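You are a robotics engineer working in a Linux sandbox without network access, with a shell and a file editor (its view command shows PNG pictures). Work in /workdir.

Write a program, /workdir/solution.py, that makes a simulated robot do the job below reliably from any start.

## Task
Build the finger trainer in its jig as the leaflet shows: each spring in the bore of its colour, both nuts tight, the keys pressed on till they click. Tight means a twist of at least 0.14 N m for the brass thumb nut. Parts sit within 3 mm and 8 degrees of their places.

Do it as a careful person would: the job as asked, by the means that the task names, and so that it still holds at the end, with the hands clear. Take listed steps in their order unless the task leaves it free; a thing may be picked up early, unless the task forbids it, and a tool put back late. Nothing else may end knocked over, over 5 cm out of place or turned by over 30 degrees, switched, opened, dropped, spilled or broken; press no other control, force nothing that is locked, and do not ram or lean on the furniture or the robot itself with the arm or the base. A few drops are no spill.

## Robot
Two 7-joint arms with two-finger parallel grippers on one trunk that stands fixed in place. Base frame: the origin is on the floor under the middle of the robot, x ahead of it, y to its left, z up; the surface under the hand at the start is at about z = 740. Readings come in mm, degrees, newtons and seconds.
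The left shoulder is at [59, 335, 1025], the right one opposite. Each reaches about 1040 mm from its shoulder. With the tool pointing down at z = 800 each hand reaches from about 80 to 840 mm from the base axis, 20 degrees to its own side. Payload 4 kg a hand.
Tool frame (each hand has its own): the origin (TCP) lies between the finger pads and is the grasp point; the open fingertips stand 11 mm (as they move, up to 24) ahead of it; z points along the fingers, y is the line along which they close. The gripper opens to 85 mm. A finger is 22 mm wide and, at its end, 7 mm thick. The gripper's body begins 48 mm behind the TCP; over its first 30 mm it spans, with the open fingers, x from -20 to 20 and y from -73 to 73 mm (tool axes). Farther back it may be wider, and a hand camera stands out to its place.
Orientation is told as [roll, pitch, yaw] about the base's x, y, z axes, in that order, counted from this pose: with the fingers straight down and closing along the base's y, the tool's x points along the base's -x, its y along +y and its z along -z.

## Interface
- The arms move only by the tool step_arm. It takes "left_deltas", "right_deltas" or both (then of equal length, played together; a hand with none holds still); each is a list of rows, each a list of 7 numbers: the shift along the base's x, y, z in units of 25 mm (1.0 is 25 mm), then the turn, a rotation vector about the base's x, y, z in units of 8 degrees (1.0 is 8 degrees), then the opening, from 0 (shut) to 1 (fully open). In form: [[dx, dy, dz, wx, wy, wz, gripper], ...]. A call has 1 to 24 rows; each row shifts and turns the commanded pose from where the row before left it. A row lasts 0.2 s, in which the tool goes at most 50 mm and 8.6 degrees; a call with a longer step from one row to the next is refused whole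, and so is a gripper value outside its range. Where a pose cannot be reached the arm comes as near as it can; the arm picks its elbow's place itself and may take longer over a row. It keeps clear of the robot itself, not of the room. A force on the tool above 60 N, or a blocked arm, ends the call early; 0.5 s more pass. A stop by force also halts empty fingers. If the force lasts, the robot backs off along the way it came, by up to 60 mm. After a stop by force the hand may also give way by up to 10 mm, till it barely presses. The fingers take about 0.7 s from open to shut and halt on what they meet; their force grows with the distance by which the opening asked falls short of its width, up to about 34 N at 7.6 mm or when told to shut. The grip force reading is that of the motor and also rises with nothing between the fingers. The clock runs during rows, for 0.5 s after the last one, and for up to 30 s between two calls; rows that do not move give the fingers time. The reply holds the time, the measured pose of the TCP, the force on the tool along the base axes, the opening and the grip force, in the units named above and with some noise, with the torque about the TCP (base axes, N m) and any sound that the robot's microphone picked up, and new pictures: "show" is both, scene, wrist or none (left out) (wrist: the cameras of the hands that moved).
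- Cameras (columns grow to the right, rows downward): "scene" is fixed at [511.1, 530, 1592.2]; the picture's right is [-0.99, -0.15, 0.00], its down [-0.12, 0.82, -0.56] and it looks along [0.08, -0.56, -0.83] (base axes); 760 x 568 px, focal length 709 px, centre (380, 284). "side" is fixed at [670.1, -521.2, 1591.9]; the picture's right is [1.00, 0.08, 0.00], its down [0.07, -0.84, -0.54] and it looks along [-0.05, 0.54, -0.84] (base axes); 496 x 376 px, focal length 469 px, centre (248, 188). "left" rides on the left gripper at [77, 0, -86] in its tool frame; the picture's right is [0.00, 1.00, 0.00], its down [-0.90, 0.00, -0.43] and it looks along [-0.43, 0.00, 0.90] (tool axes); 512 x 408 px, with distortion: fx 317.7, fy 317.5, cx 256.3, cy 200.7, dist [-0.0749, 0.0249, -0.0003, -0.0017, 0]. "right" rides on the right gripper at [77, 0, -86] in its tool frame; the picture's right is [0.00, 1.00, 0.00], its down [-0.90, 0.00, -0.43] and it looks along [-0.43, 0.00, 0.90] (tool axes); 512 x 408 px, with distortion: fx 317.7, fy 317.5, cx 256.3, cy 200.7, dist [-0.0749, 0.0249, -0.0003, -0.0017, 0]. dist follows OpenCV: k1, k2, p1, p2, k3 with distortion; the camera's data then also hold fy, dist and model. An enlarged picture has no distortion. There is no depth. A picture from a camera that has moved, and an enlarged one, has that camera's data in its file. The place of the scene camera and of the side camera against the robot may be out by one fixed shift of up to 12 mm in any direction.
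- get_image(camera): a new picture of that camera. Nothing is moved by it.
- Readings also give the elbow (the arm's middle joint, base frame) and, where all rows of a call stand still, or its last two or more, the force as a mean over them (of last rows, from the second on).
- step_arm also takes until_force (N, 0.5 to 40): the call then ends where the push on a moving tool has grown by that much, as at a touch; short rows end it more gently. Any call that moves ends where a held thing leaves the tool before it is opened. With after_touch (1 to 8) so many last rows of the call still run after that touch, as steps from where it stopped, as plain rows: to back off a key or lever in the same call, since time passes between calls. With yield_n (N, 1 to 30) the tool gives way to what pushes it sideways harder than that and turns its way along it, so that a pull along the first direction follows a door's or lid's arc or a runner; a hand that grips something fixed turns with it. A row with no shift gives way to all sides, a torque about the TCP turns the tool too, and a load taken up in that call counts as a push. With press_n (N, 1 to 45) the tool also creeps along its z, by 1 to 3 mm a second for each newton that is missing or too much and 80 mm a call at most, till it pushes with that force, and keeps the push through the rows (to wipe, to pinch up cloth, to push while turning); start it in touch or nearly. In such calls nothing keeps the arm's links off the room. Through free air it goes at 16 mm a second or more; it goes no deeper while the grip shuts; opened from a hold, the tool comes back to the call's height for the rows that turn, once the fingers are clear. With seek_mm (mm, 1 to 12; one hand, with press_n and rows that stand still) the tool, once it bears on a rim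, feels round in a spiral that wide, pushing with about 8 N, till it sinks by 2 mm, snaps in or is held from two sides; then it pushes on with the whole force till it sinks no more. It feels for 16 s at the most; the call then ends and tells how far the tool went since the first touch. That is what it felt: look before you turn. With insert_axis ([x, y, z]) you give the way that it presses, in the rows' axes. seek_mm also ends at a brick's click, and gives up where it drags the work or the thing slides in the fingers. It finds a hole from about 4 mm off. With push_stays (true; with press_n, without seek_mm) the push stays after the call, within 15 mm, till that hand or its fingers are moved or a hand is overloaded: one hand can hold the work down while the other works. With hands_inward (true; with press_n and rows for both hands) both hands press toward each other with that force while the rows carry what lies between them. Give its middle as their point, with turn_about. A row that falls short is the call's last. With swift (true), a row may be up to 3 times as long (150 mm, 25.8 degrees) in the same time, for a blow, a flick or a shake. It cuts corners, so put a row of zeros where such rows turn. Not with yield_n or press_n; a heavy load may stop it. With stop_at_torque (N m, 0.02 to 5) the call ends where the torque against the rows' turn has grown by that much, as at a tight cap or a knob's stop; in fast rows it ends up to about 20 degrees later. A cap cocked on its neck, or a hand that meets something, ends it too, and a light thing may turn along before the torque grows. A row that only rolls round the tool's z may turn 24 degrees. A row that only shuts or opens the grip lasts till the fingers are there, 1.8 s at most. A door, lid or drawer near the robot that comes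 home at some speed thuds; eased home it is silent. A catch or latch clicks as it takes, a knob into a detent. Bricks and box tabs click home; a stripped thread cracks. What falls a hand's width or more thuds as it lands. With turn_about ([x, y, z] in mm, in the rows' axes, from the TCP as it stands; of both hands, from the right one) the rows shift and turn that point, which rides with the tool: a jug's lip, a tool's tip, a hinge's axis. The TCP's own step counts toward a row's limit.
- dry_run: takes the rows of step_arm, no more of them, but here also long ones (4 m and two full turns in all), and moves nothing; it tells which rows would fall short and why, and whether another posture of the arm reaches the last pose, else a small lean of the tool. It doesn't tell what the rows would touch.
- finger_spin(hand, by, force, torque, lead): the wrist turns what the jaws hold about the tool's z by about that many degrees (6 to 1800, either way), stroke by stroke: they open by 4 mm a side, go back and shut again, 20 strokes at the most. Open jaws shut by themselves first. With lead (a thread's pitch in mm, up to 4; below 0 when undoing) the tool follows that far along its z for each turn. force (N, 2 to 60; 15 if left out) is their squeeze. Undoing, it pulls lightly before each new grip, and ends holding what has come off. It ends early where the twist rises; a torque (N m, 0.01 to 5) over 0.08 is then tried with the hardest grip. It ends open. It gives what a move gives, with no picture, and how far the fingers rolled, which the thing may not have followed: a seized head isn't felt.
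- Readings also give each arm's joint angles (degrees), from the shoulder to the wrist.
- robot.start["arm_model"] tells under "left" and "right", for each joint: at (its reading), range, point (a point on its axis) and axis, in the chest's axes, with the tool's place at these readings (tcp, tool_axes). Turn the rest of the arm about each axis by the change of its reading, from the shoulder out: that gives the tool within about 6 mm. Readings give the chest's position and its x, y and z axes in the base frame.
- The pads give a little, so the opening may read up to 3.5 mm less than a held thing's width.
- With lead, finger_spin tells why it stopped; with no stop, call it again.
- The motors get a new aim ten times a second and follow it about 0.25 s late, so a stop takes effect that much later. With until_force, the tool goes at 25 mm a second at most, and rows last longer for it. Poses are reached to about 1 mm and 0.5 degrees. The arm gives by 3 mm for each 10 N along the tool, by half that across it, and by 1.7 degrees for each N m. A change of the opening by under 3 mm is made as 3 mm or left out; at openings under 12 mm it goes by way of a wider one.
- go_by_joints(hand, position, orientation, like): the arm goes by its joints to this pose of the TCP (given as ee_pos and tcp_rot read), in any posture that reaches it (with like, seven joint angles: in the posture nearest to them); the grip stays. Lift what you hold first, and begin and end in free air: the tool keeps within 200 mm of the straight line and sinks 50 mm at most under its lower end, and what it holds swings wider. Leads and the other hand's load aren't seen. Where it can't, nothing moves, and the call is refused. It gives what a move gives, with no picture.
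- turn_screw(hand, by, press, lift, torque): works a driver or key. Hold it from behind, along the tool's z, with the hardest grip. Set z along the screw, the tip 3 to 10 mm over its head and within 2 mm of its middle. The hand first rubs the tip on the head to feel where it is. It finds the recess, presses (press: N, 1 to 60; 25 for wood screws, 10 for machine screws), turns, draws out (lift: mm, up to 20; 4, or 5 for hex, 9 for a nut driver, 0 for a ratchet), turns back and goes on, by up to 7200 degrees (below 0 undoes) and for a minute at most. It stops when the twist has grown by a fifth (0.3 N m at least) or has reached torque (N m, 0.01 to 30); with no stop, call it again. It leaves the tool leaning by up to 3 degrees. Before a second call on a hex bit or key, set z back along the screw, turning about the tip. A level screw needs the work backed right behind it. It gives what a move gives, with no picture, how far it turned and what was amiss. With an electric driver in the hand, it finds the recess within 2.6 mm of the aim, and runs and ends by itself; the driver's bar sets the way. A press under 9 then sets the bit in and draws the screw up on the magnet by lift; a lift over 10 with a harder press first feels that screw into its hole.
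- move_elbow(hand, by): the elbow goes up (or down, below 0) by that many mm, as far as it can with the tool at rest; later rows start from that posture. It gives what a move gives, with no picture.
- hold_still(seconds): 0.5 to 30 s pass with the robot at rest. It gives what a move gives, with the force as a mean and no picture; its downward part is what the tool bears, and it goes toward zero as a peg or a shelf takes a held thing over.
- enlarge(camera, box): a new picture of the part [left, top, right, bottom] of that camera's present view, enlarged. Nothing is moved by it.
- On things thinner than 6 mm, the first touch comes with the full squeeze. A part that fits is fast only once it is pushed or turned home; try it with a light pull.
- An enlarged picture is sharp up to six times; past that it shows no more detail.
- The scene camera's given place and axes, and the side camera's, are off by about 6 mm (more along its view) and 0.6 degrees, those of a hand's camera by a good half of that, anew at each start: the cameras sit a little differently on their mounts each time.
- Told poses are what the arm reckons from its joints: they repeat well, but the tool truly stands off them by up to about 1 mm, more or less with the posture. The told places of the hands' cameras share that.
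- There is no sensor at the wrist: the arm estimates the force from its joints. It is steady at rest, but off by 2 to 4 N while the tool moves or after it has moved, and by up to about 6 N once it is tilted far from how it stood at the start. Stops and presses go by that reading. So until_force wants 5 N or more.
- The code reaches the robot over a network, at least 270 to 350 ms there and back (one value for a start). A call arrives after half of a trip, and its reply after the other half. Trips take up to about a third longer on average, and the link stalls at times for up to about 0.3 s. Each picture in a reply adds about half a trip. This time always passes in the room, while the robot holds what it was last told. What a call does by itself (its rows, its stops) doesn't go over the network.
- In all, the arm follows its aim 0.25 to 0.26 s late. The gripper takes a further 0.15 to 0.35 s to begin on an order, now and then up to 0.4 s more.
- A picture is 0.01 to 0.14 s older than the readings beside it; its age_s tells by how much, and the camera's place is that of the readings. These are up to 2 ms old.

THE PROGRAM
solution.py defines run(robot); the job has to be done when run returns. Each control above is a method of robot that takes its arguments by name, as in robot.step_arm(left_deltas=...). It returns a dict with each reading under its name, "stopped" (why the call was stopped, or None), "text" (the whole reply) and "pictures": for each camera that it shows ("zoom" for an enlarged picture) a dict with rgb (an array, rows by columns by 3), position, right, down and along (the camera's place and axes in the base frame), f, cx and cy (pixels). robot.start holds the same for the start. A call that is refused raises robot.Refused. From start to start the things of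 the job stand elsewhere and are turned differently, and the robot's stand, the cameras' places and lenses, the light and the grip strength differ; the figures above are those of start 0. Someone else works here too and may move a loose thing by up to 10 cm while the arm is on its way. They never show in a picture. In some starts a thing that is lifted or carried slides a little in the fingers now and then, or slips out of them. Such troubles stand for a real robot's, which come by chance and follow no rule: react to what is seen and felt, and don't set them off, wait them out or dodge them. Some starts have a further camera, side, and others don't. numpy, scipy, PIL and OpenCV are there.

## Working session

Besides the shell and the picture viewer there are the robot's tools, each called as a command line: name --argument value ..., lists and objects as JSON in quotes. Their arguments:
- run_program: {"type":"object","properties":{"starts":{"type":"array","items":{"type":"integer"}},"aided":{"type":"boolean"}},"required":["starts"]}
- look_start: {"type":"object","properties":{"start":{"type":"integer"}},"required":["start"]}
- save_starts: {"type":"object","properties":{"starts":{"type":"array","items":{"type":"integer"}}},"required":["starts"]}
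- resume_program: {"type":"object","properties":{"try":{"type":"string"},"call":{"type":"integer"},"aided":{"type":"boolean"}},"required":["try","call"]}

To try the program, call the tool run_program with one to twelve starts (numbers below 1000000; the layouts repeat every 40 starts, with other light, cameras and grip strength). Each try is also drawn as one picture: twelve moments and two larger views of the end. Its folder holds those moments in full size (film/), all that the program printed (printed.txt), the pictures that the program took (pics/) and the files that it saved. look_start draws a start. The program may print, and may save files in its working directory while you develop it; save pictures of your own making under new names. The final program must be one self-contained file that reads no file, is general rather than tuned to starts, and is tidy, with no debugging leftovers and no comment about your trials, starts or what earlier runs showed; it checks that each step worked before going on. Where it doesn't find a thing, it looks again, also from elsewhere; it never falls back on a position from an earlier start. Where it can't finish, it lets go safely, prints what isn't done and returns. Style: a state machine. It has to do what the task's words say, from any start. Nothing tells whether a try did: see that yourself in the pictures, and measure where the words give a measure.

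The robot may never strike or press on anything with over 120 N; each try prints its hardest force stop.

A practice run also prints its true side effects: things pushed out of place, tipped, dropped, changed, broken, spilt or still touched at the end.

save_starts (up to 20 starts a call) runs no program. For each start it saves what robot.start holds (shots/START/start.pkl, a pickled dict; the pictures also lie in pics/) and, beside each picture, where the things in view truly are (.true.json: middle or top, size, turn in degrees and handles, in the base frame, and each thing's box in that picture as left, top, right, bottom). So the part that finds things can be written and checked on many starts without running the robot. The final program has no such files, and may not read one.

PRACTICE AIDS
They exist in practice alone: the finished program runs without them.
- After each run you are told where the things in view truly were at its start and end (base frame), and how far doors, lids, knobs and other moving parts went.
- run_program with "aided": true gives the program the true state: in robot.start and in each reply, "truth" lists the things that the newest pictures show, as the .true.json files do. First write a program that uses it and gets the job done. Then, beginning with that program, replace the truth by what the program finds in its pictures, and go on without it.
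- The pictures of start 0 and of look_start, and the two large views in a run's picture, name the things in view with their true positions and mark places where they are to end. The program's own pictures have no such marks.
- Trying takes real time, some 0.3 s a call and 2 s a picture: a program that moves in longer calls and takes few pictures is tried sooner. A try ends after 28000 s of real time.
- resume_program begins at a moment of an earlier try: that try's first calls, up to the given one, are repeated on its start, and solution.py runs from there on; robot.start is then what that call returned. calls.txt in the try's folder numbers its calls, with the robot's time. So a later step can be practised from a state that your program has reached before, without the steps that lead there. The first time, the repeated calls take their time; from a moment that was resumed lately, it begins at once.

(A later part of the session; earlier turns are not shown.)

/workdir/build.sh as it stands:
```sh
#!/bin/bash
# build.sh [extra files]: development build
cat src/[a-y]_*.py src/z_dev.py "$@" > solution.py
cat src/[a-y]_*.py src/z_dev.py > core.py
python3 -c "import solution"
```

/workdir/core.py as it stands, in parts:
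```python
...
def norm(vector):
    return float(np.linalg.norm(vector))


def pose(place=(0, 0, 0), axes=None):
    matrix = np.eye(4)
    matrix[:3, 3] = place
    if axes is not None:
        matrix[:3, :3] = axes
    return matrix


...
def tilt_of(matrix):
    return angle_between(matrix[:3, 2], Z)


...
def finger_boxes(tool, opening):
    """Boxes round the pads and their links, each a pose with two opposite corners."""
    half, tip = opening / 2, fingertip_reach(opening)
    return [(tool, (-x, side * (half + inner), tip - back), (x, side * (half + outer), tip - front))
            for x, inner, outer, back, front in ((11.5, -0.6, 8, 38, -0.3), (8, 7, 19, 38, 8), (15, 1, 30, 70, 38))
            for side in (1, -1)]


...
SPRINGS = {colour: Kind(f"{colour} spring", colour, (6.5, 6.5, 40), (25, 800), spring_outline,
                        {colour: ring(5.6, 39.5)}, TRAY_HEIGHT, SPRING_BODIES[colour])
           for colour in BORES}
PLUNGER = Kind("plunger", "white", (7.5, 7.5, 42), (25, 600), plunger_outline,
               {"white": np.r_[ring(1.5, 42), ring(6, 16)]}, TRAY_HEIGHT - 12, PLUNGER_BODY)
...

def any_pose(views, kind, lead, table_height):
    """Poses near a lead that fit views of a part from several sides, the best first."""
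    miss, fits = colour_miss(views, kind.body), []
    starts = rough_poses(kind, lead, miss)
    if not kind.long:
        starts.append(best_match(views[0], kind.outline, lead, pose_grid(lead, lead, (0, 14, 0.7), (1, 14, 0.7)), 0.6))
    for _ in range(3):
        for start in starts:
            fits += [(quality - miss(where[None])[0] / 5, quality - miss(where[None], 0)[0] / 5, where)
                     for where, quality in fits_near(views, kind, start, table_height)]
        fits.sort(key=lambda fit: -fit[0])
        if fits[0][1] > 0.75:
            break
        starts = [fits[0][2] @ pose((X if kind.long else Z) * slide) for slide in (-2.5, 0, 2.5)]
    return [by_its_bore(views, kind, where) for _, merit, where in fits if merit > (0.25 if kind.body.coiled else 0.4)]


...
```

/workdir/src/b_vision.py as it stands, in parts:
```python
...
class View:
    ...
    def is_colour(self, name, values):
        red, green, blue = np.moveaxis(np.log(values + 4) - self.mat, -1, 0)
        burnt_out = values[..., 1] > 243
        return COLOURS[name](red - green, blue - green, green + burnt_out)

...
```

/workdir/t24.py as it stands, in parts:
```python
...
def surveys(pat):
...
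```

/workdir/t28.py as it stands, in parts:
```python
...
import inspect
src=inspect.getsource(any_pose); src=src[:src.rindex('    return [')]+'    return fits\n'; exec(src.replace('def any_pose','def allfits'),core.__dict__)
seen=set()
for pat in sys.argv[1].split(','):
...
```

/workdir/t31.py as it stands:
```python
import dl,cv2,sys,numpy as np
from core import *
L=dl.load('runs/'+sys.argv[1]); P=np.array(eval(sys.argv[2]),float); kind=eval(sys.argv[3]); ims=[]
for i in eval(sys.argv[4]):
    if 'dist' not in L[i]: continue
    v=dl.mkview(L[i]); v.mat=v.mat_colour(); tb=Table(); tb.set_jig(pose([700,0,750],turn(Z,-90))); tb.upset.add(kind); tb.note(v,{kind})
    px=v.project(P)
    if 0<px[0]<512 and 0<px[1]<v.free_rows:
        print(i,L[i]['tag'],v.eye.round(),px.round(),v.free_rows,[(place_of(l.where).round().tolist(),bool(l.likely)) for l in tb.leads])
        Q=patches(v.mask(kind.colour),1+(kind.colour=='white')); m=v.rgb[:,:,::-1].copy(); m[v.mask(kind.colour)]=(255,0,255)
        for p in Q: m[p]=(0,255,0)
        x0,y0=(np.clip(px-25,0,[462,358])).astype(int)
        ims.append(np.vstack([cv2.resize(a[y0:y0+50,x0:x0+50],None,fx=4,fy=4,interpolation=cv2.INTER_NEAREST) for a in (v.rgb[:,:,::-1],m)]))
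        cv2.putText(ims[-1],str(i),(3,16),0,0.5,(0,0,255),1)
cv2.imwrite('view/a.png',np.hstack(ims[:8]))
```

```bash
cd /workdir; cat > t33.py <<'EOF'
import dl,sys,t24,core,inspect
from core import *
src=inspect.getsource(any_pose); src=src[:src.rindex('    return [')]+'    return fits\n'; exec(src.replace('def any_pose','def allfits'),core.__dict__)
seen=set()
for pat in sys.argv[1].split(','):
  for tag,kind,lead,t,old,V in t24.surveys(pat):
    if t is None or norm(np.array(t[0][:2])-lead[:2])>15: continue
    others={'nut':[SPRINGS['yellow'],PLUNGER],'plate':[PLUNGER]}.get(kind.name,[])
    key=(tag.split('/')[0],kind.name,tuple((lead/25).round()))
    if key in seen or not others: continue
    seen.add(key); V=V()
    for o in others:
        _,m,T=core.allfits(V,o,pose(lead),740.)[0]; print(kind.name,t[2],'as',o.name,f'{m:.2f} tilt {tilt_of(T):.0f}',tag,flush=True)
EOF
python3 t33.py 024,023; python3 t31.py 024_start9 "[791,-291,752]" NUT "[81,92,102,111]"
```

```text
plate 0 as plunger 0.26 tilt 97 024_start10/72
nut 0 as yellow spring -0.02 tilt 0 024_start10/88
nut 0 as plunger -0.29 tilt 22 024_start10/88
nut 0 as yellow spring -0.01 tilt 4 024_start10/98
nut 0 as plunger -0.31 tilt 159 024_start10/98
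nut 90 as yellow spring 0.07 tilt 30 024_start13/80
nut 90 as plunger -0.08 tilt 176 024_start13/80
nut 90 as yellow spring 0.18 tilt 21 024_start13/88
nut 90 as plunger -0.17 tilt 0 024_start13/88
nut 0 as yellow spring -0.02 tilt 0 024_start13/96
nut 0 as plunger -0.34 tilt 0 024_start13/96
nut 0 as yellow spring 0.01 tilt 0 024_start13/108
nut 0 as plunger -0.34 tilt 158 024_start13/108
nut 175 as yellow spring 0.11 tilt 0 024_start13/116
nut 175 as plunger -0.13 tilt 167 024_start13/116
nut 90 as yellow spring 0.14 tilt 20 024_start13/124
nut 90 as plunger -0.14 tilt 0 024_start13/124
nut 0 as yellow spring -0.00 tilt 0 024_start13/132
nut 0 as plunger -0.33 tilt 21 024_start13/132
plate 15 as plunger 0.30 tilt 3 024_start20/72
plate 0 as plunger 0.29 tilt 9 024_start20/80
plate 10 as plunger 0.26 tilt 7 024_start23/73
plate 0 as plunger 0.26 tilt 0 024_start23/81
nut 0 as yellow spring -0.00 tilt 0 024_start9/85
nut 0 as plunger 0.09 tilt 0 024_start9/85
plate 180 as plunger 0.28 tilt 97 023_start10/129
nut 90 as yellow spring 0.03 tilt 21 023_start13/79
nut 90 as plunger -0.11 tilt 0 023_start13/79
nut 90 as yellow spring 0.24 tilt 1 023_start13/87
nut 90 as plunger -0.23 tilt 153 023_start13/87
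nut 0 as yellow spring 0.00 tilt 0 023_start13/95
nut 0 as plunger -0.39 tilt 168 023_start13/95
nut 0 as yellow spring 0.01 tilt 0 023_start13/107
nut 0 as plunger -0.33 tilt 0 023_start13/107
nut 90 as yellow spring 0.11 tilt 14 023_start13/115
nut 90 as plunger -0.13 tilt 172 023_start13/115
nut 90 as yellow spring 0.30 tilt 1 023_start13/123
nut 90 as plunger 0.03 tilt 0 023_start13/123
nut 0 as yellow spring 0.01 tilt 0 023_start13/131
nut 0 as plunger -0.36 tilt 20 023_start13/131
plate 10 as plunger 0.31 tilt 97 023_start23/73
plate 0 as plunger 0.26 tilt 21 023_start23/81
nut 0 as yellow spring 0.01 tilt 0 023_start9/118
nut 0 as plunger -0.14 tilt 0 023_start9/118
nut 0 as yellow spring -0.07 tilt 0 023_start9/126
nut 0 as plunger -0.18 tilt 172 023_start9/126
nut 90 as yellow spring 0.14 tilt 16 023_start9/132
nut 90 as plunger 0.02 tilt 0 023_start9/132
nut 90 as yellow spring 0.32 tilt 1 023_start9/140
nut 90 as plunger 0.17 tilt 0 023_start9/140
nut 0 as yellow spring 0.03 tilt 0 023_start9/148
nut 0 as plunger -0.25 tilt 0 023_start9/148
81 find nut [ 738. -318. 1031.] [319. 129.] 221 [([791.0, -291.0, 740.0], True), ([686.0, -341.0, 740.0], True)]
92 search nut [ 689. -240. 1071.] [357. 211.] 221 [([792.0, -291.0, 740.0], True)]
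102 find nut [ 738. -315. 1031.] [319. 133.] 221 []
111 search nut [ 726. -398. 1001.] [344.  18.] 221 [([793.0, -291.0, 740.0], True)]
```

View /workdir/view/a.png

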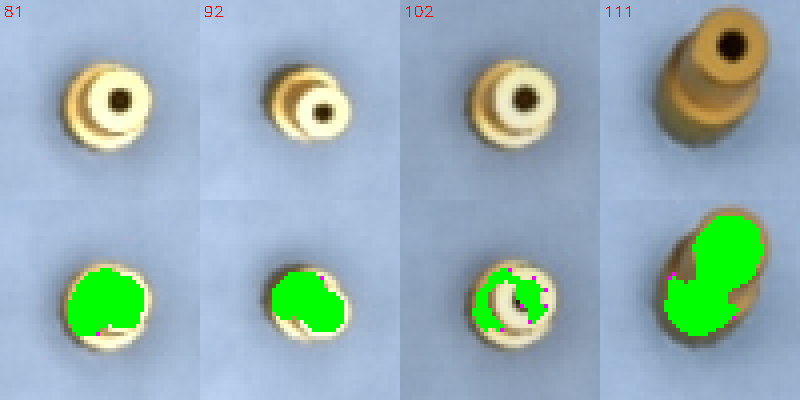

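```bash
cd /workdir; sed -i 's/values\[..., 1\] > 243/values[..., 1] > 230/' src/b_vision.py; ./build.sh; python3 t31.py 024_start9 "[791,-291,752]" NUT "[81,92,102,111]"
```

```text
81 find nut [ 738. -318. 1031.] [319. 129.] 221 [([792.0, -292.0, 740.0], True), ([686.0, -341.0, 740.0], True)]
92 search nut [ 689. -240. 1071.] [357. 211.] 221 [([793.0, -291.0, 740.0], True)]
102 find nut [ 738. -315. 1031.] [319. 133.] 221 []
111 search nut [ 726. -398. 1001.] [344.  18.] 221 [([793.0, -291.0, 740.0], True)]
```

run_program --starts '[104,105,107,108,109,111,112,114,115,116,117,118]'

```text
start 104: the program ran to its end; ended at 1079 s after 451 calls; force stops 0; side effects: none; picture: runs/025_start104/film.png
truly, at the start (base frame, mm): black trainer frame middle [850.0, 73.0, 775.0], turned -70.0 degrees; silver guide plate middle [813.0, -132.0, 755.0], turned -103.0 degrees; yellow spring middle [743.0, 242.0, 776.0], turned -99.0 degrees; white plunger middle [705.0, 349.0, 765.0], turned -99.0 degrees; red spring middle [758.0, 341.0, 776.0], turned -99.0 degrees; white plunger middle [697.0, 300.0, 765.0], turned -99.0 degrees; green spring middle [736.0, 193.0, 776.0], turned -99.0 degrees; white plunger middle [690.0, 250.0, 765.0], turned -99.0 degrees; blue spring middle [751.0, 292.0, 776.0], turned -99.0 degrees; white plunger middle [682.0, 201.0, 765.0], turned -99.0 degrees; teal finger key middle [635.0, -109.0, 747.0], turned -54.0 degrees; teal finger key middle [767.0, -237.0, 747.0], turned -95.0 degrees; teal finger key middle [632.0, -221.0, 747.0], turned -100.0 degrees; teal finger key middle [675.0, -215.0, 747.0], turned -66.0 degrees; brass thumb nut middle [572.0, -217.0, 752.0], turned -68.0 degrees; brass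 thumb nut middle [591.0, -166.0, 752.0], turned -113.0 degrees
truly, at the end (base frame, mm): black trainer frame middle [700.0, -1.0, 785.0], turned -90.0 degrees; silver guide plate middle [700.0, 0.0, 806.0], turned -90.0 degrees; yellow spring middle [700.0, 33.0, 778.0], turned -100.0 degrees; white plunger middle [700.0, 33.0, 807.0], turned -100.0 degrees; red spring middle [700.0, 11.0, 778.0], turned -114.0 degrees; white plunger middle [700.0, 11.0, 807.0], turned -99.0 degrees; green spring middle [700.0, -11.0, 778.0], turned -100.0 degrees; white plunger middle [700.0, -11.0, 807.0], turned -100.0 degrees; blue spring middle [700.0, -33.0, 778.0], turned -101.0 degrees; white plunger middle [700.0, -33.0, 807.0], turned -100.0 degrees; teal finger key middle [700.0, 33.0, 827.0], turned -10.0 degrees; teal finger key middle [700.0, -33.0, 827.0], turned -96.0 degrees; teal finger key middle [700.0, -11.0, 827.0], turned -101.0 degrees; teal finger key middle [700.0, 11.0, 827.0], turned -111.0 degrees; brass thumb nut middle [700.0, -67.0, 821.0], turned -87.0 degrees; brass thumb nut middle [699.0, 65.0, 821.0], turned -132.0 degrees
The finger trainer is built.
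0:AIM>LOST@26 0:(90>90) 0:(90>0) 8:FIND>FIND@227 8:FIND>FIND@229 | sim 1079s real 1485s calls 451

start 105: the program ran to its end; ended at 974 s after 410 calls; force stops 0; side effects: none; picture: runs/025_start105/film.png
truly, at the start (base frame, mm): black trainer frame middle [787.0, 73.0, 775.0], turned -101.0 degrees; silver guide plate middle [804.0, -154.0, 755.0], turned -82.0 degrees; yellow spring middle [625.0, 154.0, 776.0], turned -104.0 degrees; white plunger middle [596.0, 264.0, 765.0], turned -104.0 degrees; red spring middle [649.0, 251.0, 776.0], turned -104.0 degrees; white plunger middle [585.0, 215.0, 765.0], turned -104.0 degrees; green spring middle [613.0, 105.0, 776.0], turned -104.0 degrees; white plunger middle [573.0, 167.0, 765.0], turned -104.0 degrees; blue spring middle [637.0, 203.0, 776.0], turned -104.0 degrees; white plunger middle [561.0, 118.0, 765.0], turned -104.0 degrees; teal finger key middle [594.0, -150.0, 747.0], turned -54.0 degrees; teal finger key middle [756.0, -283.0, 747.0], turned -72.0 degrees; teal finger key middle [734.0, -160.0, 747.0], turned -78.0 degrees; teal finger key middle [615.0, -214.0, 747.0], turned -73.0 degrees; brass thumb nut middle [778.0, -345.0, 752.0], turned -125.0 degrees; brass thumb nut middle [668.0, -323.0, 752.0], turned -66.0 degrees
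truly, at the end (base frame, mm): black trainer frame middle [700.0, 0.0, 785.0], turned -90.0 degrees; silver guide plate middle [700.0, 0.0, 806.0], turned -89.0 degrees; yellow spring middle [700.0, 33.0, 778.0], turned -103.0 degrees; white plunger middle [700.0, 33.0, 807.0], turned -104.0 degrees; red spring middle [700.0, 11.0, 778.0], turned -104.0 degrees; white plunger middle [701.0, -33.0, 807.0], turned -103.0 degrees; green spring middle [700.0, -11.0, 778.0], turned -103.0 degrees; white plunger middle [701.0, 11.0, 807.0], turned -104.0 degrees; blue spring middle [701.0, -33.0, 778.0], turned -103.0 degrees; white plunger middle [701.0, -11.0, 807.0], turned -103.0 degrees; teal finger key middle [700.0, 11.0, 827.0], turned -54.0 degrees; teal finger key middle [701.0, -33.0, 827.0], turned -72.0 degrees; teal finger key middle [700.0, 33.0, 827.0], turned -78.0 degrees; teal finger key middle [701.0, -11.0, 827.0], turned -73.0 degrees; brass thumb nut middle [701.0, -66.0, 821.0], turned -84.0 degrees; brass thumb nut middle [700.0, 66.0, 821.0], turned -87.0 degrees
The finger trainer is built.
5:FIND>FIND@116 5:FIND>FIND@119 11:PICK>FIND@247 11:FIND>FIND@249 | sim 974s real 1363s calls 410

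start 107: the program ran to its end; ended at 10 s after 8 calls; force stops 0; side effects: none; picture: runs/025_start107/film.png
truly, at the start (base frame, mm): black trainer frame middle [835.0, 95.0, 775.0], turned -107.0 degrees; silver guide plate middle [802.0, -171.0, 755.0], turned -76.0 degrees; yellow spring middle [732.0, 279.0, 776.0], turned -100.0 degrees; white plunger middle [697.0, 388.0, 765.0], turned -100.0 degrees; red spring middle [750.0, 378.0, 776.0], turned -100.0 degrees; white plunger middle [688.0, 338.0, 765.0], turned -100.0 degrees; green spring middle [723.0, 230.0, 776.0], turned -100.0 degrees; white plunger middle [679.0, 289.0, 765.0], turned -100.0 degrees; blue spring middle [741.0, 329.0, 776.0], turned -100.0 degrees; white plunger middle [670.0, 240.0, 765.0], turned -100.0 degrees; teal finger key middle [599.0, -69.0, 747.0], turned -67.0 degrees; teal finger key middle [606.0, -107.0, 747.0], turned -93.0 degrees; teal finger key middle [671.0, -207.0, 747.0], turned -63.0 degrees; teal finger key middle [727.0, -184.0, 747.0], turned -71.0 degrees; brass thumb nut middle [576.0, -180.0, 752.0], turned -56.0 degrees; brass thumb nut middle [726.0, -311.0, 752.0], turned -120.0 degrees
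truly, at the end (base frame, mm): black trainer frame middle [835.0, 95.0, 775.0], turned -107.0 degrees; silver guide plate middle [802.0, -171.0, 755.0], turned -76.0 degrees; yellow spring middle [732.0, 279.0, 776.0], turned -100.0 degrees; white plunger middle [697.0, 388.0, 765.0], turned -100.0 degrees; red spring middle [750.0, 378.0, 776.0], turned -100.0 degrees; white plunger middle [688.0, 338.0, 765.0], turned -100.0 degrees; green spring middle [723.0, 230.0, 776.0], turned -100.0 degrees; white plunger middle [679.0, 289.0, 765.0], turned -100.0 degrees; blue spring middle [741.0, 329.0, 776.0], turned -100.0 degrees; white plunger middle [670.0, 240.0, 765.0], turned -100.0 degrees; teal finger key middle [599.0, -69.0, 747.0], turned -67.0 degrees; teal finger key middle [606.0, -107.0, 747.0], turned -93.0 degrees; teal finger key middle [671.0, -207.0, 747.0], turned -63.0 degrees; teal finger key middle [727.0, -184.0, 747.0], turned -71.0 degrees; brass thumb nut middle [576.0, -180.0, 752.0], turned -56.0 degrees; brass thumb nut middle [726.0, -311.0, 752.0], turned -120.0 degrees
Stopped: a move was refused: row 1 steps farther than a row can; nothing moved. Not done: put the frame in the jig; put in the blue spring; put in the green spring; put in the red spring; put in the yellow spring; put a plunger on the blue spring; put a plunger on the green spring; put a plunger on the red spring; put a plunger on the yellow spring; put on the guide plate; put on the nut at the square end; put on the nut at the round end; tighten the nut at the square end; tighten the nut at the round end; press on the key over the yellow spring; press on the key over the red spring; press on the key over the green spring; press on the key over the blue spring
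 | sim 8s real 9s calls 8

start 108: the program ran to its end; ended at 973 s after 412 calls; force stops 0; side effects: none; picture: runs/025_start108/film.png
truly, at the start (base frame, mm): black trainer frame middle [843.0, 103.0, 775.0], turned -61.0 degrees; silver guide plate middle [837.0, -99.0, 755.0], turned -111.0 degrees; yellow spring middle [648.0, 256.0, 776.0], turned -87.0 degrees; white plunger middle [588.0, 353.0, 765.0], turned -87.0 degrees; red spring middle [642.0, 356.0, 776.0], turned -87.0 degrees; white plunger middle [591.0, 303.0, 765.0], turned -87.0 degrees; green spring middle [651.0, 206.0, 776.0], turned -87.0 degrees; white plunger middle [594.0, 253.0, 765.0], turned -87.0 degrees; blue spring middle [645.0, 306.0, 776.0], turned -87.0 degrees; white plunger middle [597.0, 203.0, 765.0], turned -87.0 degrees; teal finger key middle [765.0, -121.0, 747.0], turned -66.0 degrees; teal finger key middle [671.0, -242.0, 747.0], turned -70.0 degrees; teal finger key middle [765.0, -226.0, 747.0], turned -80.0 degrees; teal finger key middle [678.0, -200.0, 747.0], turned -83.0 degrees; brass thumb nut middle [611.0, -323.0, 752.0], turned -59.0 degrees; brass thumb nut middle [711.0, -354.0, 752.0], turned -80.0 degrees
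truly, at the end (base frame, mm): black trainer frame middle [700.0, 0.0, 785.0], turned -90.0 degrees; silver guide plate middle [700.0, 1.0, 806.0], turned -90.0 degrees; yellow spring middle [701.0, 33.0, 778.0], turned -86.0 degrees; white plunger middle [701.0, 34.0, 807.0], turned -86.0 degrees; red spring middle [700.0, 12.0, 778.0], turned -83.0 degrees; white plunger middle [700.0, 12.0, 807.0], turned -87.0 degrees; green spring middle [700.0, -11.0, 778.0], turned -87.0 degrees; white plunger middle [700.0, -10.0, 807.0], turned -87.0 degrees; blue spring middle [700.0, -33.0, 778.0], turned -82.0 degrees; white plunger middle [700.0, -32.0, 807.0], turned -86.0 degrees; teal finger key middle [701.0, 34.0, 827.0], turned -51.0 degrees; teal finger key middle [700.0, -32.0, 827.0], turned -70.0 degrees; teal finger key middle [700.0, -10.0, 827.0], turned -80.0 degrees; teal finger key middle [700.0, 12.0, 827.0], turned -83.0 degrees; brass thumb nut middle [701.0, 66.0, 821.0], turned -83.0 degrees; brass thumb nut middle [700.0, -66.0, 821.0], turned -93.0 degrees
The finger trainer is built.
5:FIND>FIND@117 5:FIND>FIND@120 | sim 973s real 1391s calls 412

start 109: the program ran to its end; ended at 1231 s after 549 calls; force stops 0; side effects: none; picture: runs/025_start109/film.png
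truly, at the start (base frame, mm): black trainer frame middle [781.0, 116.0, 775.0], turned -85.0 degrees; silver guide plate middle [816.0, -85.0, 755.0], turned -93.0 degrees; yellow spring middle [681.0, 224.0, 776.0], turned -99.0 degrees; white plunger middle [644.0, 332.0, 765.0], turned -99.0 degrees; red spring middle [697.0, 323.0, 776.0], turned -99.0 degrees; white plunger middle [636.0, 283.0, 765.0], turned -99.0 degrees; green spring middle [673.0, 175.0, 776.0], turned -99.0 degrees; white plunger middle [628.0, 233.0, 765.0], turned -99.0 degrees; blue spring middle [689.0, 274.0, 776.0], turned -99.0 degrees; white plunger middle [620.0, 184.0, 765.0], turned -99.0 degrees; teal finger key middle [734.0, -151.0, 747.0], turned -79.0 degrees; teal finger key middle [540.0, -155.0, 747.0], turned -82.0 degrees; teal finger key middle [600.0, -78.0, 747.0], turned -76.0 degrees; teal finger key middle [621.0, -137.0, 747.0], turned -121.0 degrees; brass thumb nut middle [623.0, -254.0, 752.0], turned -110.0 degrees; brass thumb nut middle [618.0, -332.0, 752.0], turned -91.0 degrees
truly, at the end (base frame, mm): black trainer frame middle [700.0, 0.0, 785.0], turned -90.0 degrees; silver guide plate middle [700.0, 0.0, 806.0], turned -90.0 degrees; yellow spring middle [700.0, 33.0, 778.0], turned -103.0 degrees; white plunger middle [700.0, 33.0, 807.0], turned -101.0 degrees; red spring middle [700.0, 11.0, 778.0], turned -104.0 degrees; white plunger middle [700.0, 11.0, 807.0], turned -100.0 degrees; green spring middle [700.0, -11.0, 778.0], turned -100.0 degrees; white plunger middle [700.0, -11.0, 807.0], turned -101.0 degrees; blue spring middle [700.0, -33.0, 778.0], turned -101.0 degrees; white plunger middle [700.0, -33.0, 807.0], turned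 -99.0 degrees; teal finger key middle [674.0, -523.0, 749.0], turned 102.0 degrees; teal finger key middle [700.0, -11.0, 827.0], turned -76.0 degrees; teal finger key middle [700.0, 33.0, 827.0], turned -76.0 degrees; teal finger key middle [700.0, 11.0, 827.0], turned -114.0 degrees; brass thumb nut middle [701.0, 66.0, 821.0], turned -129.0 degrees; brass thumb nut middle [700.0, -66.0, 821.0], turned 52.0 degrees
Stopped: no key is to be seen that can be taken. Not done: press on the key over the blue spring
11:AIM>LOST@239 11:(90>90) 11:(90>0) 15:AIM>LOST@375 15:(180>90) 15:(90>0) 15:AIM>LOST@435 17:SURVEY>FIND@521 | sim 1231s real 1540s calls 549

start 111: the program ran to its end; ended at 971 s after 405 calls; force stops 0; side effects: none; picture: runs/025_start111/film.png
truly, at the start (base frame, mm): black trainer frame middle [752.0, 150.0, 775.0], turned -86.0 degrees; silver guide plate middle [800.0, -66.0, 755.0], turned -110.0 degrees; yellow spring middle [648.0, 196.0, 776.0], turned -105.0 degrees; white plunger middle [621.0, 306.0, 765.0], turned -105.0 degrees; red spring middle [673.0, 293.0, 776.0], turned -105.0 degrees; white plunger middle [608.0, 258.0, 765.0], turned -105.0 degrees; green spring middle [635.0, 147.0, 776.0], turned -105.0 degrees; white plunger middle [595.0, 210.0, 765.0], turned -105.0 degrees; blue spring middle [660.0, 244.0, 776.0], turned -105.0 degrees; white plunger middle [583.0, 161.0, 765.0], turned -105.0 degrees; teal finger key middle [630.0, -149.0, 747.0], turned -71.0 degrees; teal finger key middle [632.0, -239.0, 747.0], turned -82.0 degrees; teal finger key middle [605.0, -56.0, 747.0], turned -112.0 degrees; teal finger key middle [592.0, -118.0, 747.0], turned -82.0 degrees; brass thumb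 nut middle [575.0, -288.0, 752.0], turned -84.0 degrees; brass thumb nut middle [666.0, -311.0, 752.0], turned -63.0 degrees
truly, at the end (base frame, mm): black trainer frame middle [700.0, -1.0, 785.0], turned -90.0 degrees; silver guide plate middle [700.0, 0.0, 806.0], turned -90.0 degrees; yellow spring middle [700.0, 33.0, 778.0], turned -105.0 degrees; white plunger middle [699.0, 33.0, 807.0], turned -105.0 degrees; red spring middle [700.0, 11.0, 778.0], turned -105.0 degrees; white plunger middle [700.0, 11.0, 807.0], turned -105.0 degrees; green spring middle [700.0, -11.0, 778.0], turned -104.0 degrees; white plunger middle [700.0, -11.0, 807.0], turned -105.0 degrees; blue spring middle [700.0, -34.0, 778.0], turned -104.0 degrees; white plunger middle [701.0, -33.0, 807.0], turned -104.0 degrees; teal finger key middle [700.0, -11.0, 827.0], turned -72.0 degrees; teal finger key middle [701.0, -33.0, 827.0], turned -82.0 degrees; teal finger key middle [699.0, 33.0, 827.0], turned -112.0 degrees; teal finger key middle [700.0, 11.0, 827.0], turned -112.0 degrees; brass thumb nut middle [700.0, 65.0, 821.0], turned -57.0 degrees; brass thumb nut middle [700.0, -67.0, 821.0], turned -84.0 degrees
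The finger trainer is built.
10:PICK>FIND@214 10:FIND>FIND@216 | sim 970s real 1321s calls 405

start 112: the program ran to its end; ended at 943 s after 394 calls; force stops 0; side effects: none; picture: runs/025_start112/film.png
truly, at the start (base frame, mm): black trainer frame middle [808.0, 152.0, 775.0], turned -86.0 degrees; silver guide plate middle [807.0, -121.0, 755.0], turned -67.0 degrees; yellow spring middle [731.0, 201.0, 776.0], turned -88.0 degrees; white plunger middle [674.0, 299.0, 765.0], turned -88.0 degrees; red spring middle [728.0, 301.0, 776.0], turned -88.0 degrees; white plunger middle [676.0, 249.0, 765.0], turned -88.0 degrees; green spring middle [733.0, 151.0, 776.0], turned -88.0 degrees; white plunger middle [677.0, 199.0, 765.0], turned -88.0 degrees; blue spring middle [730.0, 251.0, 776.0], turned -88.0 degrees; white plunger middle [679.0, 149.0, 765.0], turned -88.0 degrees; teal finger key middle [553.0, -171.0, 747.0], turned -57.0 degrees; teal finger key middle [680.0, -285.0, 747.0], turned -114.0 degrees; teal finger key middle [638.0, -121.0, 747.0], turned -112.0 degrees; teal finger key middle [820.0, -258.0, 747.0], turned -102.0 degrees; brass thumb nut middle [769.0, -254.0, 752.0], turned -99.0 degrees; brass thumb nut middle [703.0, -327.0, 752.0], turned -124.0 degrees
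truly, at the end (base frame, mm): black trainer frame middle [700.0, -1.0, 785.0], turned -90.0 degrees; silver guide plate middle [700.0, 0.0, 806.0], turned -90.0 degrees; yellow spring middle [700.0, 33.0, 778.0], turned -90.0 degrees; white plunger middle [701.0, 33.0, 807.0], turned -90.0 degrees; red spring middle [700.0, 11.0, 778.0], turned -89.0 degrees; white plunger middle [701.0, 11.0, 807.0], turned -90.0 degrees; green spring middle [700.0, -11.0, 778.0], turned -89.0 degrees; white plunger middle [700.0, -11.0, 807.0], turned -88.0 degrees; blue spring middle [700.0, -33.0, 778.0], turned -88.0 degrees; white plunger middle [700.0, -33.0, 807.0], turned -88.0 degrees; teal finger key middle [701.0, 11.0, 827.0], turned -57.0 degrees; teal finger key middle [700.0, -33.0, 827.0], turned -114.0 degrees; teal finger key middle [701.0, 33.0, 827.0], turned -83.0 degrees; teal finger key middle [700.0, -11.0, 827.0], turned -57.0 degrees; brass thumb nut middle [701.0, 65.0, 821.0], turned -84.0 degrees; brass thumb nut middle [700.0, -67.0, 821.0], turned -137.0 degrees
The finger trainer is built.
9:FIND>FIND@191 | sim 943s real 1328s calls 394

start 114: the program ran to its end; ended at 1039 s after 418 calls; force stops 0; side effects: none; picture: runs/025_start114/film.png
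truly, at the start (base frame, mm): black trainer frame middle [814.0, 95.0, 775.0], turned -87.0 degrees; silver guide plate middle [800.0, -174.0, 755.0], turned -95.0 degrees; yellow spring middle [758.0, 287.0, 776.0], turned -83.0 degrees; white plunger middle [692.0, 379.0, 765.0], turned -83.0 degrees; red spring middle [745.0, 386.0, 776.0], turned -83.0 degrees; white plunger middle [698.0, 330.0, 765.0], turned -83.0 degrees; green spring middle [764.0, 237.0, 776.0], turned -83.0 degrees; white plunger middle [704.0, 280.0, 765.0], turned -83.0 degrees; blue spring middle [751.0, 337.0, 776.0], turned -83.0 degrees; white plunger middle [710.0, 231.0, 765.0], turned -83.0 degrees; teal finger key middle [673.0, -154.0, 747.0], turned -61.0 degrees; teal finger key middle [643.0, -112.0, 747.0], turned -71.0 degrees; teal finger key middle [624.0, -158.0, 747.0], turned -104.0 degrees; teal finger key middle [678.0, -236.0, 747.0], turned -111.0 degrees; brass thumb nut middle [725.0, -350.0, 752.0], turned -90.0 degrees; brass thumb nut middle [605.0, -258.0, 752.0], turned -72.0 degrees
truly, at the end (base frame, mm): black trainer frame middle [700.0, -1.0, 785.0], turned -90.0 degrees; silver guide plate middle [700.0, -1.0, 806.0], turned -90.0 degrees; yellow spring middle [699.0, 32.0, 778.0], turned -81.0 degrees; white plunger middle [699.0, 32.0, 807.0], turned -77.0 degrees; red spring middle [700.0, 10.0, 778.0], turned -98.0 degrees; white plunger middle [700.0, 10.0, 807.0], turned -81.0 degrees; green spring middle [700.0, -12.0, 778.0], turned -98.0 degrees; white plunger middle [700.0, -12.0, 807.0], turned -81.0 degrees; blue spring middle [700.0, -34.0, 778.0], turned -83.0 degrees; white plunger middle [700.0, -34.0, 807.0], turned -83.0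 degrees; teal finger key middle [700.0, 10.0, 827.0], turned -91.0 degrees; teal finger key middle [699.0, 32.0, 827.0], turned -11.0 degrees; teal finger key middle [700.0, -12.0, 827.0], turned -104.0 degrees; teal finger key middle [700.0, -34.0, 827.0], turned -111.0 degrees; brass thumb nut middle [700.0, -67.0, 821.0], turned -112.0 degrees; brass thumb nut middle [699.0, 65.0, 821.0], turned -87.0 degrees
The finger trainer is built.
4:SURVEY>FIND@116 4:SURVEY>FIND@126 9:FIND>FIND@225 | sim 1038s real 1389s calls 418

start 115: the program ran to its end; ended at 944 s after 397 calls; force stops 0; side effects: none; picture: runs/025_start115/film.png
truly, at the start (base frame, mm): black trainer frame middle [789.0, 137.0, 775.0], turned -116.0 degrees; silver guide plate middle [821.0, -50.0, 755.0], turned -70.0 degrees; yellow spring middle [597.0, 155.0, 776.0], turned -105.0 degrees; white plunger middle [571.0, 266.0, 765.0], turned -105.0 degrees; red spring middle [623.0, 251.0, 776.0], turned -105.0 degrees; white plunger middle [558.0, 218.0, 765.0], turned -105.0 degrees; green spring middle [584.0, 107.0, 776.0], turned -105.0 degrees; white plunger middle [545.0, 169.0, 765.0], turned -105.0 degrees; blue spring middle [610.0, 203.0, 776.0], turned -105.0 degrees; white plunger middle [532.0, 121.0, 765.0], turned -105.0 degrees; teal finger key middle [628.0, -72.0, 747.0], turned -102.0 degrees; teal finger key middle [774.0, -160.0, 747.0], turned -57.0 degrees; teal finger key middle [704.0, -146.0, 747.0], turned -83.0 degrees; teal finger key middle [808.0, -236.0, 747.0], turned -71.0 degrees; brass thumb nut middle [683.0, -287.0, 752.0], turned -71.0 degrees; brass thumb nut middle [766.0, -336.0, 752.0], turned -91.0 degrees
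truly, at the end (base frame, mm): black trainer frame middle [700.0, 0.0, 785.0], turned -90.0 degrees; silver guide plate middle [700.0, 0.0, 806.0], turned -90.0 degrees; yellow spring middle [700.0, 33.0, 778.0], turned -105.0 degrees; white plunger middle [700.0, 34.0, 807.0], turned -105.0 degrees; red spring middle [700.0, 11.0, 778.0], turned -105.0 degrees; white plunger middle [700.0, 11.0, 807.0], turned -105.0 degrees; green spring middle [700.0, -11.0, 778.0], turned -104.0 degrees; white plunger middle [701.0, -11.0, 807.0], turned -105.0 degrees; blue spring middle [700.0, -33.0, 778.0], turned -105.0 degrees; white plunger middle [701.0, -33.0, 807.0], turned -105.0 degrees; teal finger key middle [700.0, 34.0, 827.0], turned -102.0 degrees; teal finger key middle [701.0, -11.0, 827.0], turned -43.0 degrees; teal finger key middle [700.0, 11.0, 827.0], turned -83.0 degrees; teal finger key middle [700.0, -33.0, 827.0], turned -41.0 degrees; brass thumb nut middle [700.0, 66.0, 821.0], turned -86.0 degrees; brass thumb nut middle [700.0, -66.0, 821.0], turned -87.0 degrees
The finger trainer is built.
 | sim 944s real 1335s calls 397

start 116: the program ran to its end; ended at 1111 s after 485 calls; force stops 0; side effects: none; picture: runs/025_start116/film.png
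truly, at the start (base frame, mm): black trainer frame middle [820.0, 158.0, 775.0], turned -107.0 degrees; silver guide plate middle [800.0, -55.0, 755.0], turned -106.0 degrees; yellow spring middle [692.0, 253.0, 776.0], turned -86.0 degrees; white plunger middle [631.0, 349.0, 765.0], turned -86.0 degrees; red spring middle [685.0, 353.0, 776.0], turned -86.0 degrees; white plunger middle [635.0, 299.0, 765.0], turned -86.0 degrees; green spring middle [696.0, 204.0, 776.0], turned -86.0 degrees; white plunger middle [638.0, 249.0, 765.0], turned -86.0 degrees; blue spring middle [689.0, 303.0, 776.0], turned -86.0 degrees; white plunger middle [642.0, 199.0, 765.0], turned -86.0 degrees; teal finger key middle [532.0, -147.0, 747.0], turned -120.0 degrees; teal finger key middle [674.0, -148.0, 747.0], turned -85.0 degrees; teal finger key middle [616.0, -111.0, 747.0], turned -128.0 degrees; teal finger key middle [757.0, -224.0, 747.0], turned -101.0 degrees; brass thumb nut middle [588.0, -264.0, 752.0], turned -62.0 degrees; brass thumb nut middle [643.0, -284.0, 752.0], turned -88.0 degrees
truly, at the end (base frame, mm): black trainer frame middle [700.0, 0.0, 785.0], turned -90.0 degrees; silver guide plate middle [701.0, 0.0, 806.0], turned -90.0 degrees; yellow spring middle [700.0, 33.0, 778.0], turned -86.0 degrees; white plunger middle [701.0, 34.0, 807.0], turned -84.0 degrees; red spring middle [701.0, 11.0, 778.0], turned -86.0 degrees; white plunger middle [701.0, 12.0, 807.0], turned -87.0 degrees; green spring middle [700.0, -11.0, 778.0], turned -86.0 degrees; white plunger middle [701.0, -11.0, 807.0], turned -87.0 degrees; blue spring middle [700.0, -33.0, 778.0], turned -86.0 degrees; white plunger middle [701.0, -33.0, 807.0], turned -75.0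 degrees; teal finger key middle [701.0, -11.0, 827.0], turned -120.0 degrees; teal finger key middle [701.0, 12.0, 827.0], turned -85.0 degrees; teal finger key middle [701.0, 33.0, 827.0], turned -128.0 degrees; teal finger key middle [701.0, -33.0, 827.0], turned 34.0 degrees; brass thumb nut middle [701.0, 66.0, 821.0], turned -70.0 degrees; brass thumb nut middle [700.0, -66.0, 821.0], turned -100.0 degrees
The finger trainer is built.
5:FIND>FIND@122 17:AIM>LOST@384 17:(90>90) 17:SET_DOWN>LOST@406 17:(180>90) 17:(90>0) | sim 1111s real 1463s calls 485

start 117: the program ran to its end; ended at 982 s after 403 calls; force stops 0; side effects: none; picture: runs/025_start117/film.png
truly, at the start (base frame, mm): black trainer frame middle [818.0, 158.0, 775.0], turned -91.0 degrees; silver guide plate middle [811.0, -90.0, 755.0], turned -97.0 degrees; yellow spring middle [738.0, 223.0, 776.0], turned -71.0 degrees; white plunger middle [655.0, 301.0, 765.0], turned -71.0 degrees; red spring middle [706.0, 318.0, 776.0], turned -71.0 degrees; white plunger middle [671.0, 253.0, 765.0], turned -71.0 degrees; green spring middle [754.0, 176.0, 776.0], turned -71.0 degrees; white plunger middle [687.0, 206.0, 765.0], turned -71.0 degrees; blue spring middle [722.0, 270.0, 776.0], turned -71.0 degrees; white plunger middle [703.0, 158.0, 765.0], turned -71.0 degrees; teal finger key middle [623.0, -142.0, 747.0], turned -65.0 degrees; teal finger key middle [621.0, -208.0, 747.0], turned -105.0 degrees; teal finger key middle [689.0, -184.0, 747.0], turned -99.0 degrees; teal finger key middle [732.0, -206.0, 747.0], turned -88.0 degrees; brass thumb nut middle [574.0, -236.0, 752.0], turned -68.0 degrees; brass thumb nut middle [616.0, -273.0, 752.0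], turned -55.0 degrees
truly, at the end (base frame, mm): black trainer frame middle [700.0, 0.0, 785.0], turned -90.0 degrees; silver guide plate middle [700.0, 0.0, 806.0], turned -90.0 degrees; yellow spring middle [700.0, 33.0, 778.0], turned -72.0 degrees; white plunger middle [700.0, 33.0, 807.0], turned -72.0 degrees; red spring middle [700.0, 11.0, 778.0], turned -72.0 degrees; white plunger middle [700.0, 11.0, 807.0], turned -72.0 degrees; green spring middle [700.0, -11.0, 778.0], turned -70.0 degrees; white plunger middle [700.0, -10.0, 807.0], turned -71.0 degrees; blue spring middle [700.0, -33.0, 778.0], turned -72.0 degrees; white plunger middle [701.0, -32.0, 807.0], turned -72.0 degrees; teal finger key middle [700.0, 33.0, 827.0], turned -65.0 degrees; teal finger key middle [701.0, -32.0, 827.0], turned -105.0 degrees; teal finger key middle [700.0, 11.0, 827.0], turned -144.0 degrees; teal finger key middle [700.0, -10.0, 827.0], turned -88.0 degrees; brass thumb nut middle [700.0, -66.0, 821.0], turned -85.0 degrees; brass thumb nut middle [700.0, 66.0, 821.0], turned -74.0 degrees
The finger trainer is built.
10:PICK>FIND@222 10:FIND>FIND@224 | sim 981s real 1372s calls 403

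start 118: the program ran to its end; ended at 957 s after 392 calls; force stops 0; side effects: none; picture: runs/025_start118/film.png
truly, at the start (base frame, mm): black trainer frame middle [826.0, 149.0, 775.0], turned -75.0 degrees; silver guide plate middle [807.0, -97.0, 755.0], turned -91.0 degrees; yellow spring middle [715.0, 232.0, 776.0], turned -62.0 degrees; white plunger middle [620.0, 294.0, 765.0], turned -62.0 degrees; red spring middle [667.0, 320.0, 776.0], turned -62.0 degrees; white plunger middle [643.0, 250.0, 765.0], turned -62.0 degrees; green spring middle [738.0, 188.0, 776.0], turned -62.0 degrees; white plunger middle [667.0, 206.0, 765.0], turned -62.0 degrees; blue spring middle [691.0, 276.0, 776.0], turned -62.0 degrees; white plunger middle [691.0, 162.0, 765.0], turned -62.0 degrees; teal finger key middle [568.0, -140.0, 747.0], turned -62.0 degrees; teal finger key middle [756.0, -152.0, 747.0], turned -56.0 degrees; teal finger key middle [712.0, -185.0, 747.0], turned -90.0 degrees; teal finger key middle [711.0, -248.0, 747.0], turned -63.0 degrees; brass thumb nut middle [768.0, -249.0, 752.0], turned -96.0 degrees; brass thumb nut middle [652.0, -284.0, 752.0], turned -82.0 degrees
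truly, at the end (base frame, mm): black trainer frame middle [700.0, 0.0, 785.0], turned -90.0 degrees; silver guide plate middle [700.0, 0.0, 806.0], turned -90.0 degrees; yellow spring middle [699.0, 33.0, 778.0], turned -63.0 degrees; white plunger middle [700.0, 33.0, 807.0], turned -64.0 degrees; red spring middle [700.0, 11.0, 778.0], turned -61.0 degrees; white plunger middle [700.0, 11.0, 807.0], turned -61.0 degrees; green spring middle [700.0, -11.0, 778.0], turned -61.0 degrees; white plunger middle [701.0, -11.0, 807.0], turned -61.0 degrees; blue spring middle [700.0, -33.0, 778.0], turned -62.0 degrees; white plunger middle [701.0, -33.0, 807.0], turned -62.0 degrees; teal finger key middle [701.0, -11.0, 827.0], turned -61.0 degrees; teal finger key middle [700.0, 33.0, 827.0], turned -26.0 degrees; teal finger key middle [700.0, 11.0, 827.0], turned -90.0 degrees; teal finger key middle [701.0, -33.0, 827.0], turned -63.0 degrees; brass thumb nut middle [700.0, 66.0, 821.0], turned -97.0 degrees; brass thumb nut middle [700.0, -66.0, 821.0], turned -97.0 degrees
The finger trainer is built.
6:FIND>FIND@129 9:FIND>FIND@189 | sim 957s real 1324s calls 392
```

```bash
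cd /workdir; cat runs/025_start107/trace.txt | cut -c1-220; grep -c "leant\|blocked" runs/025*/trace.txt | tr '\n' ' '
```

```text
PREPARE [put the frame in the jig] call 0 t=0
  #1 3.7 r  15x [ -36.  -170.3  -46.7]  -> [478.9, -340.6, 951.2] [-0.1, 18.0, -90.0] F[0.0, -0.9, 1.3] w85.3  
  #2 4.7 r  1x [0. 0. 0.]  -> [479.2, -340.6, 950.8] [-0.1, 18.0, -89.9] F[-0.2, -0.9, 1.1] w85.3  
  #5 7.8 r  1x [0. 0. 0.]  -> [479.2, -340.6, 950.9] [-0.1, 18.0, -89.9] F[-0.2, -0.7, 1.1] w22.1  
    fit2 pic0 <lambda> [-0.79 -0.18  5.58] yaw -0.1 lean [-0.1 -0.2] q1.00
  REFUSED step_arm row 1 steps farther than a row can; nothing moved
GIVE_UP [put the frame in the jig] call 7 t=8
FINISH [put the frame in the jig] call 7 t=8
  REFUSED step_arm row 1 steps farther than a row can; nothing moved
runs/025_start104/trace.txt:0 runs/025_start105/trace.txt:0 runs/025_start107/trace.txt:0 runs/025_start108/trace.txt:0 runs/025_start109/trace.txt:0 runs/025_start111/trace.txt:0 runs/025_start112/trace.txt:0 runs/025_start114/trace.txt:0 runs/025_start115/trace.txt:0 runs/025_start116/trace.txt:0 runs/025_start117/trace.txt:0 runs/025_start118/trace.txt:0 
```

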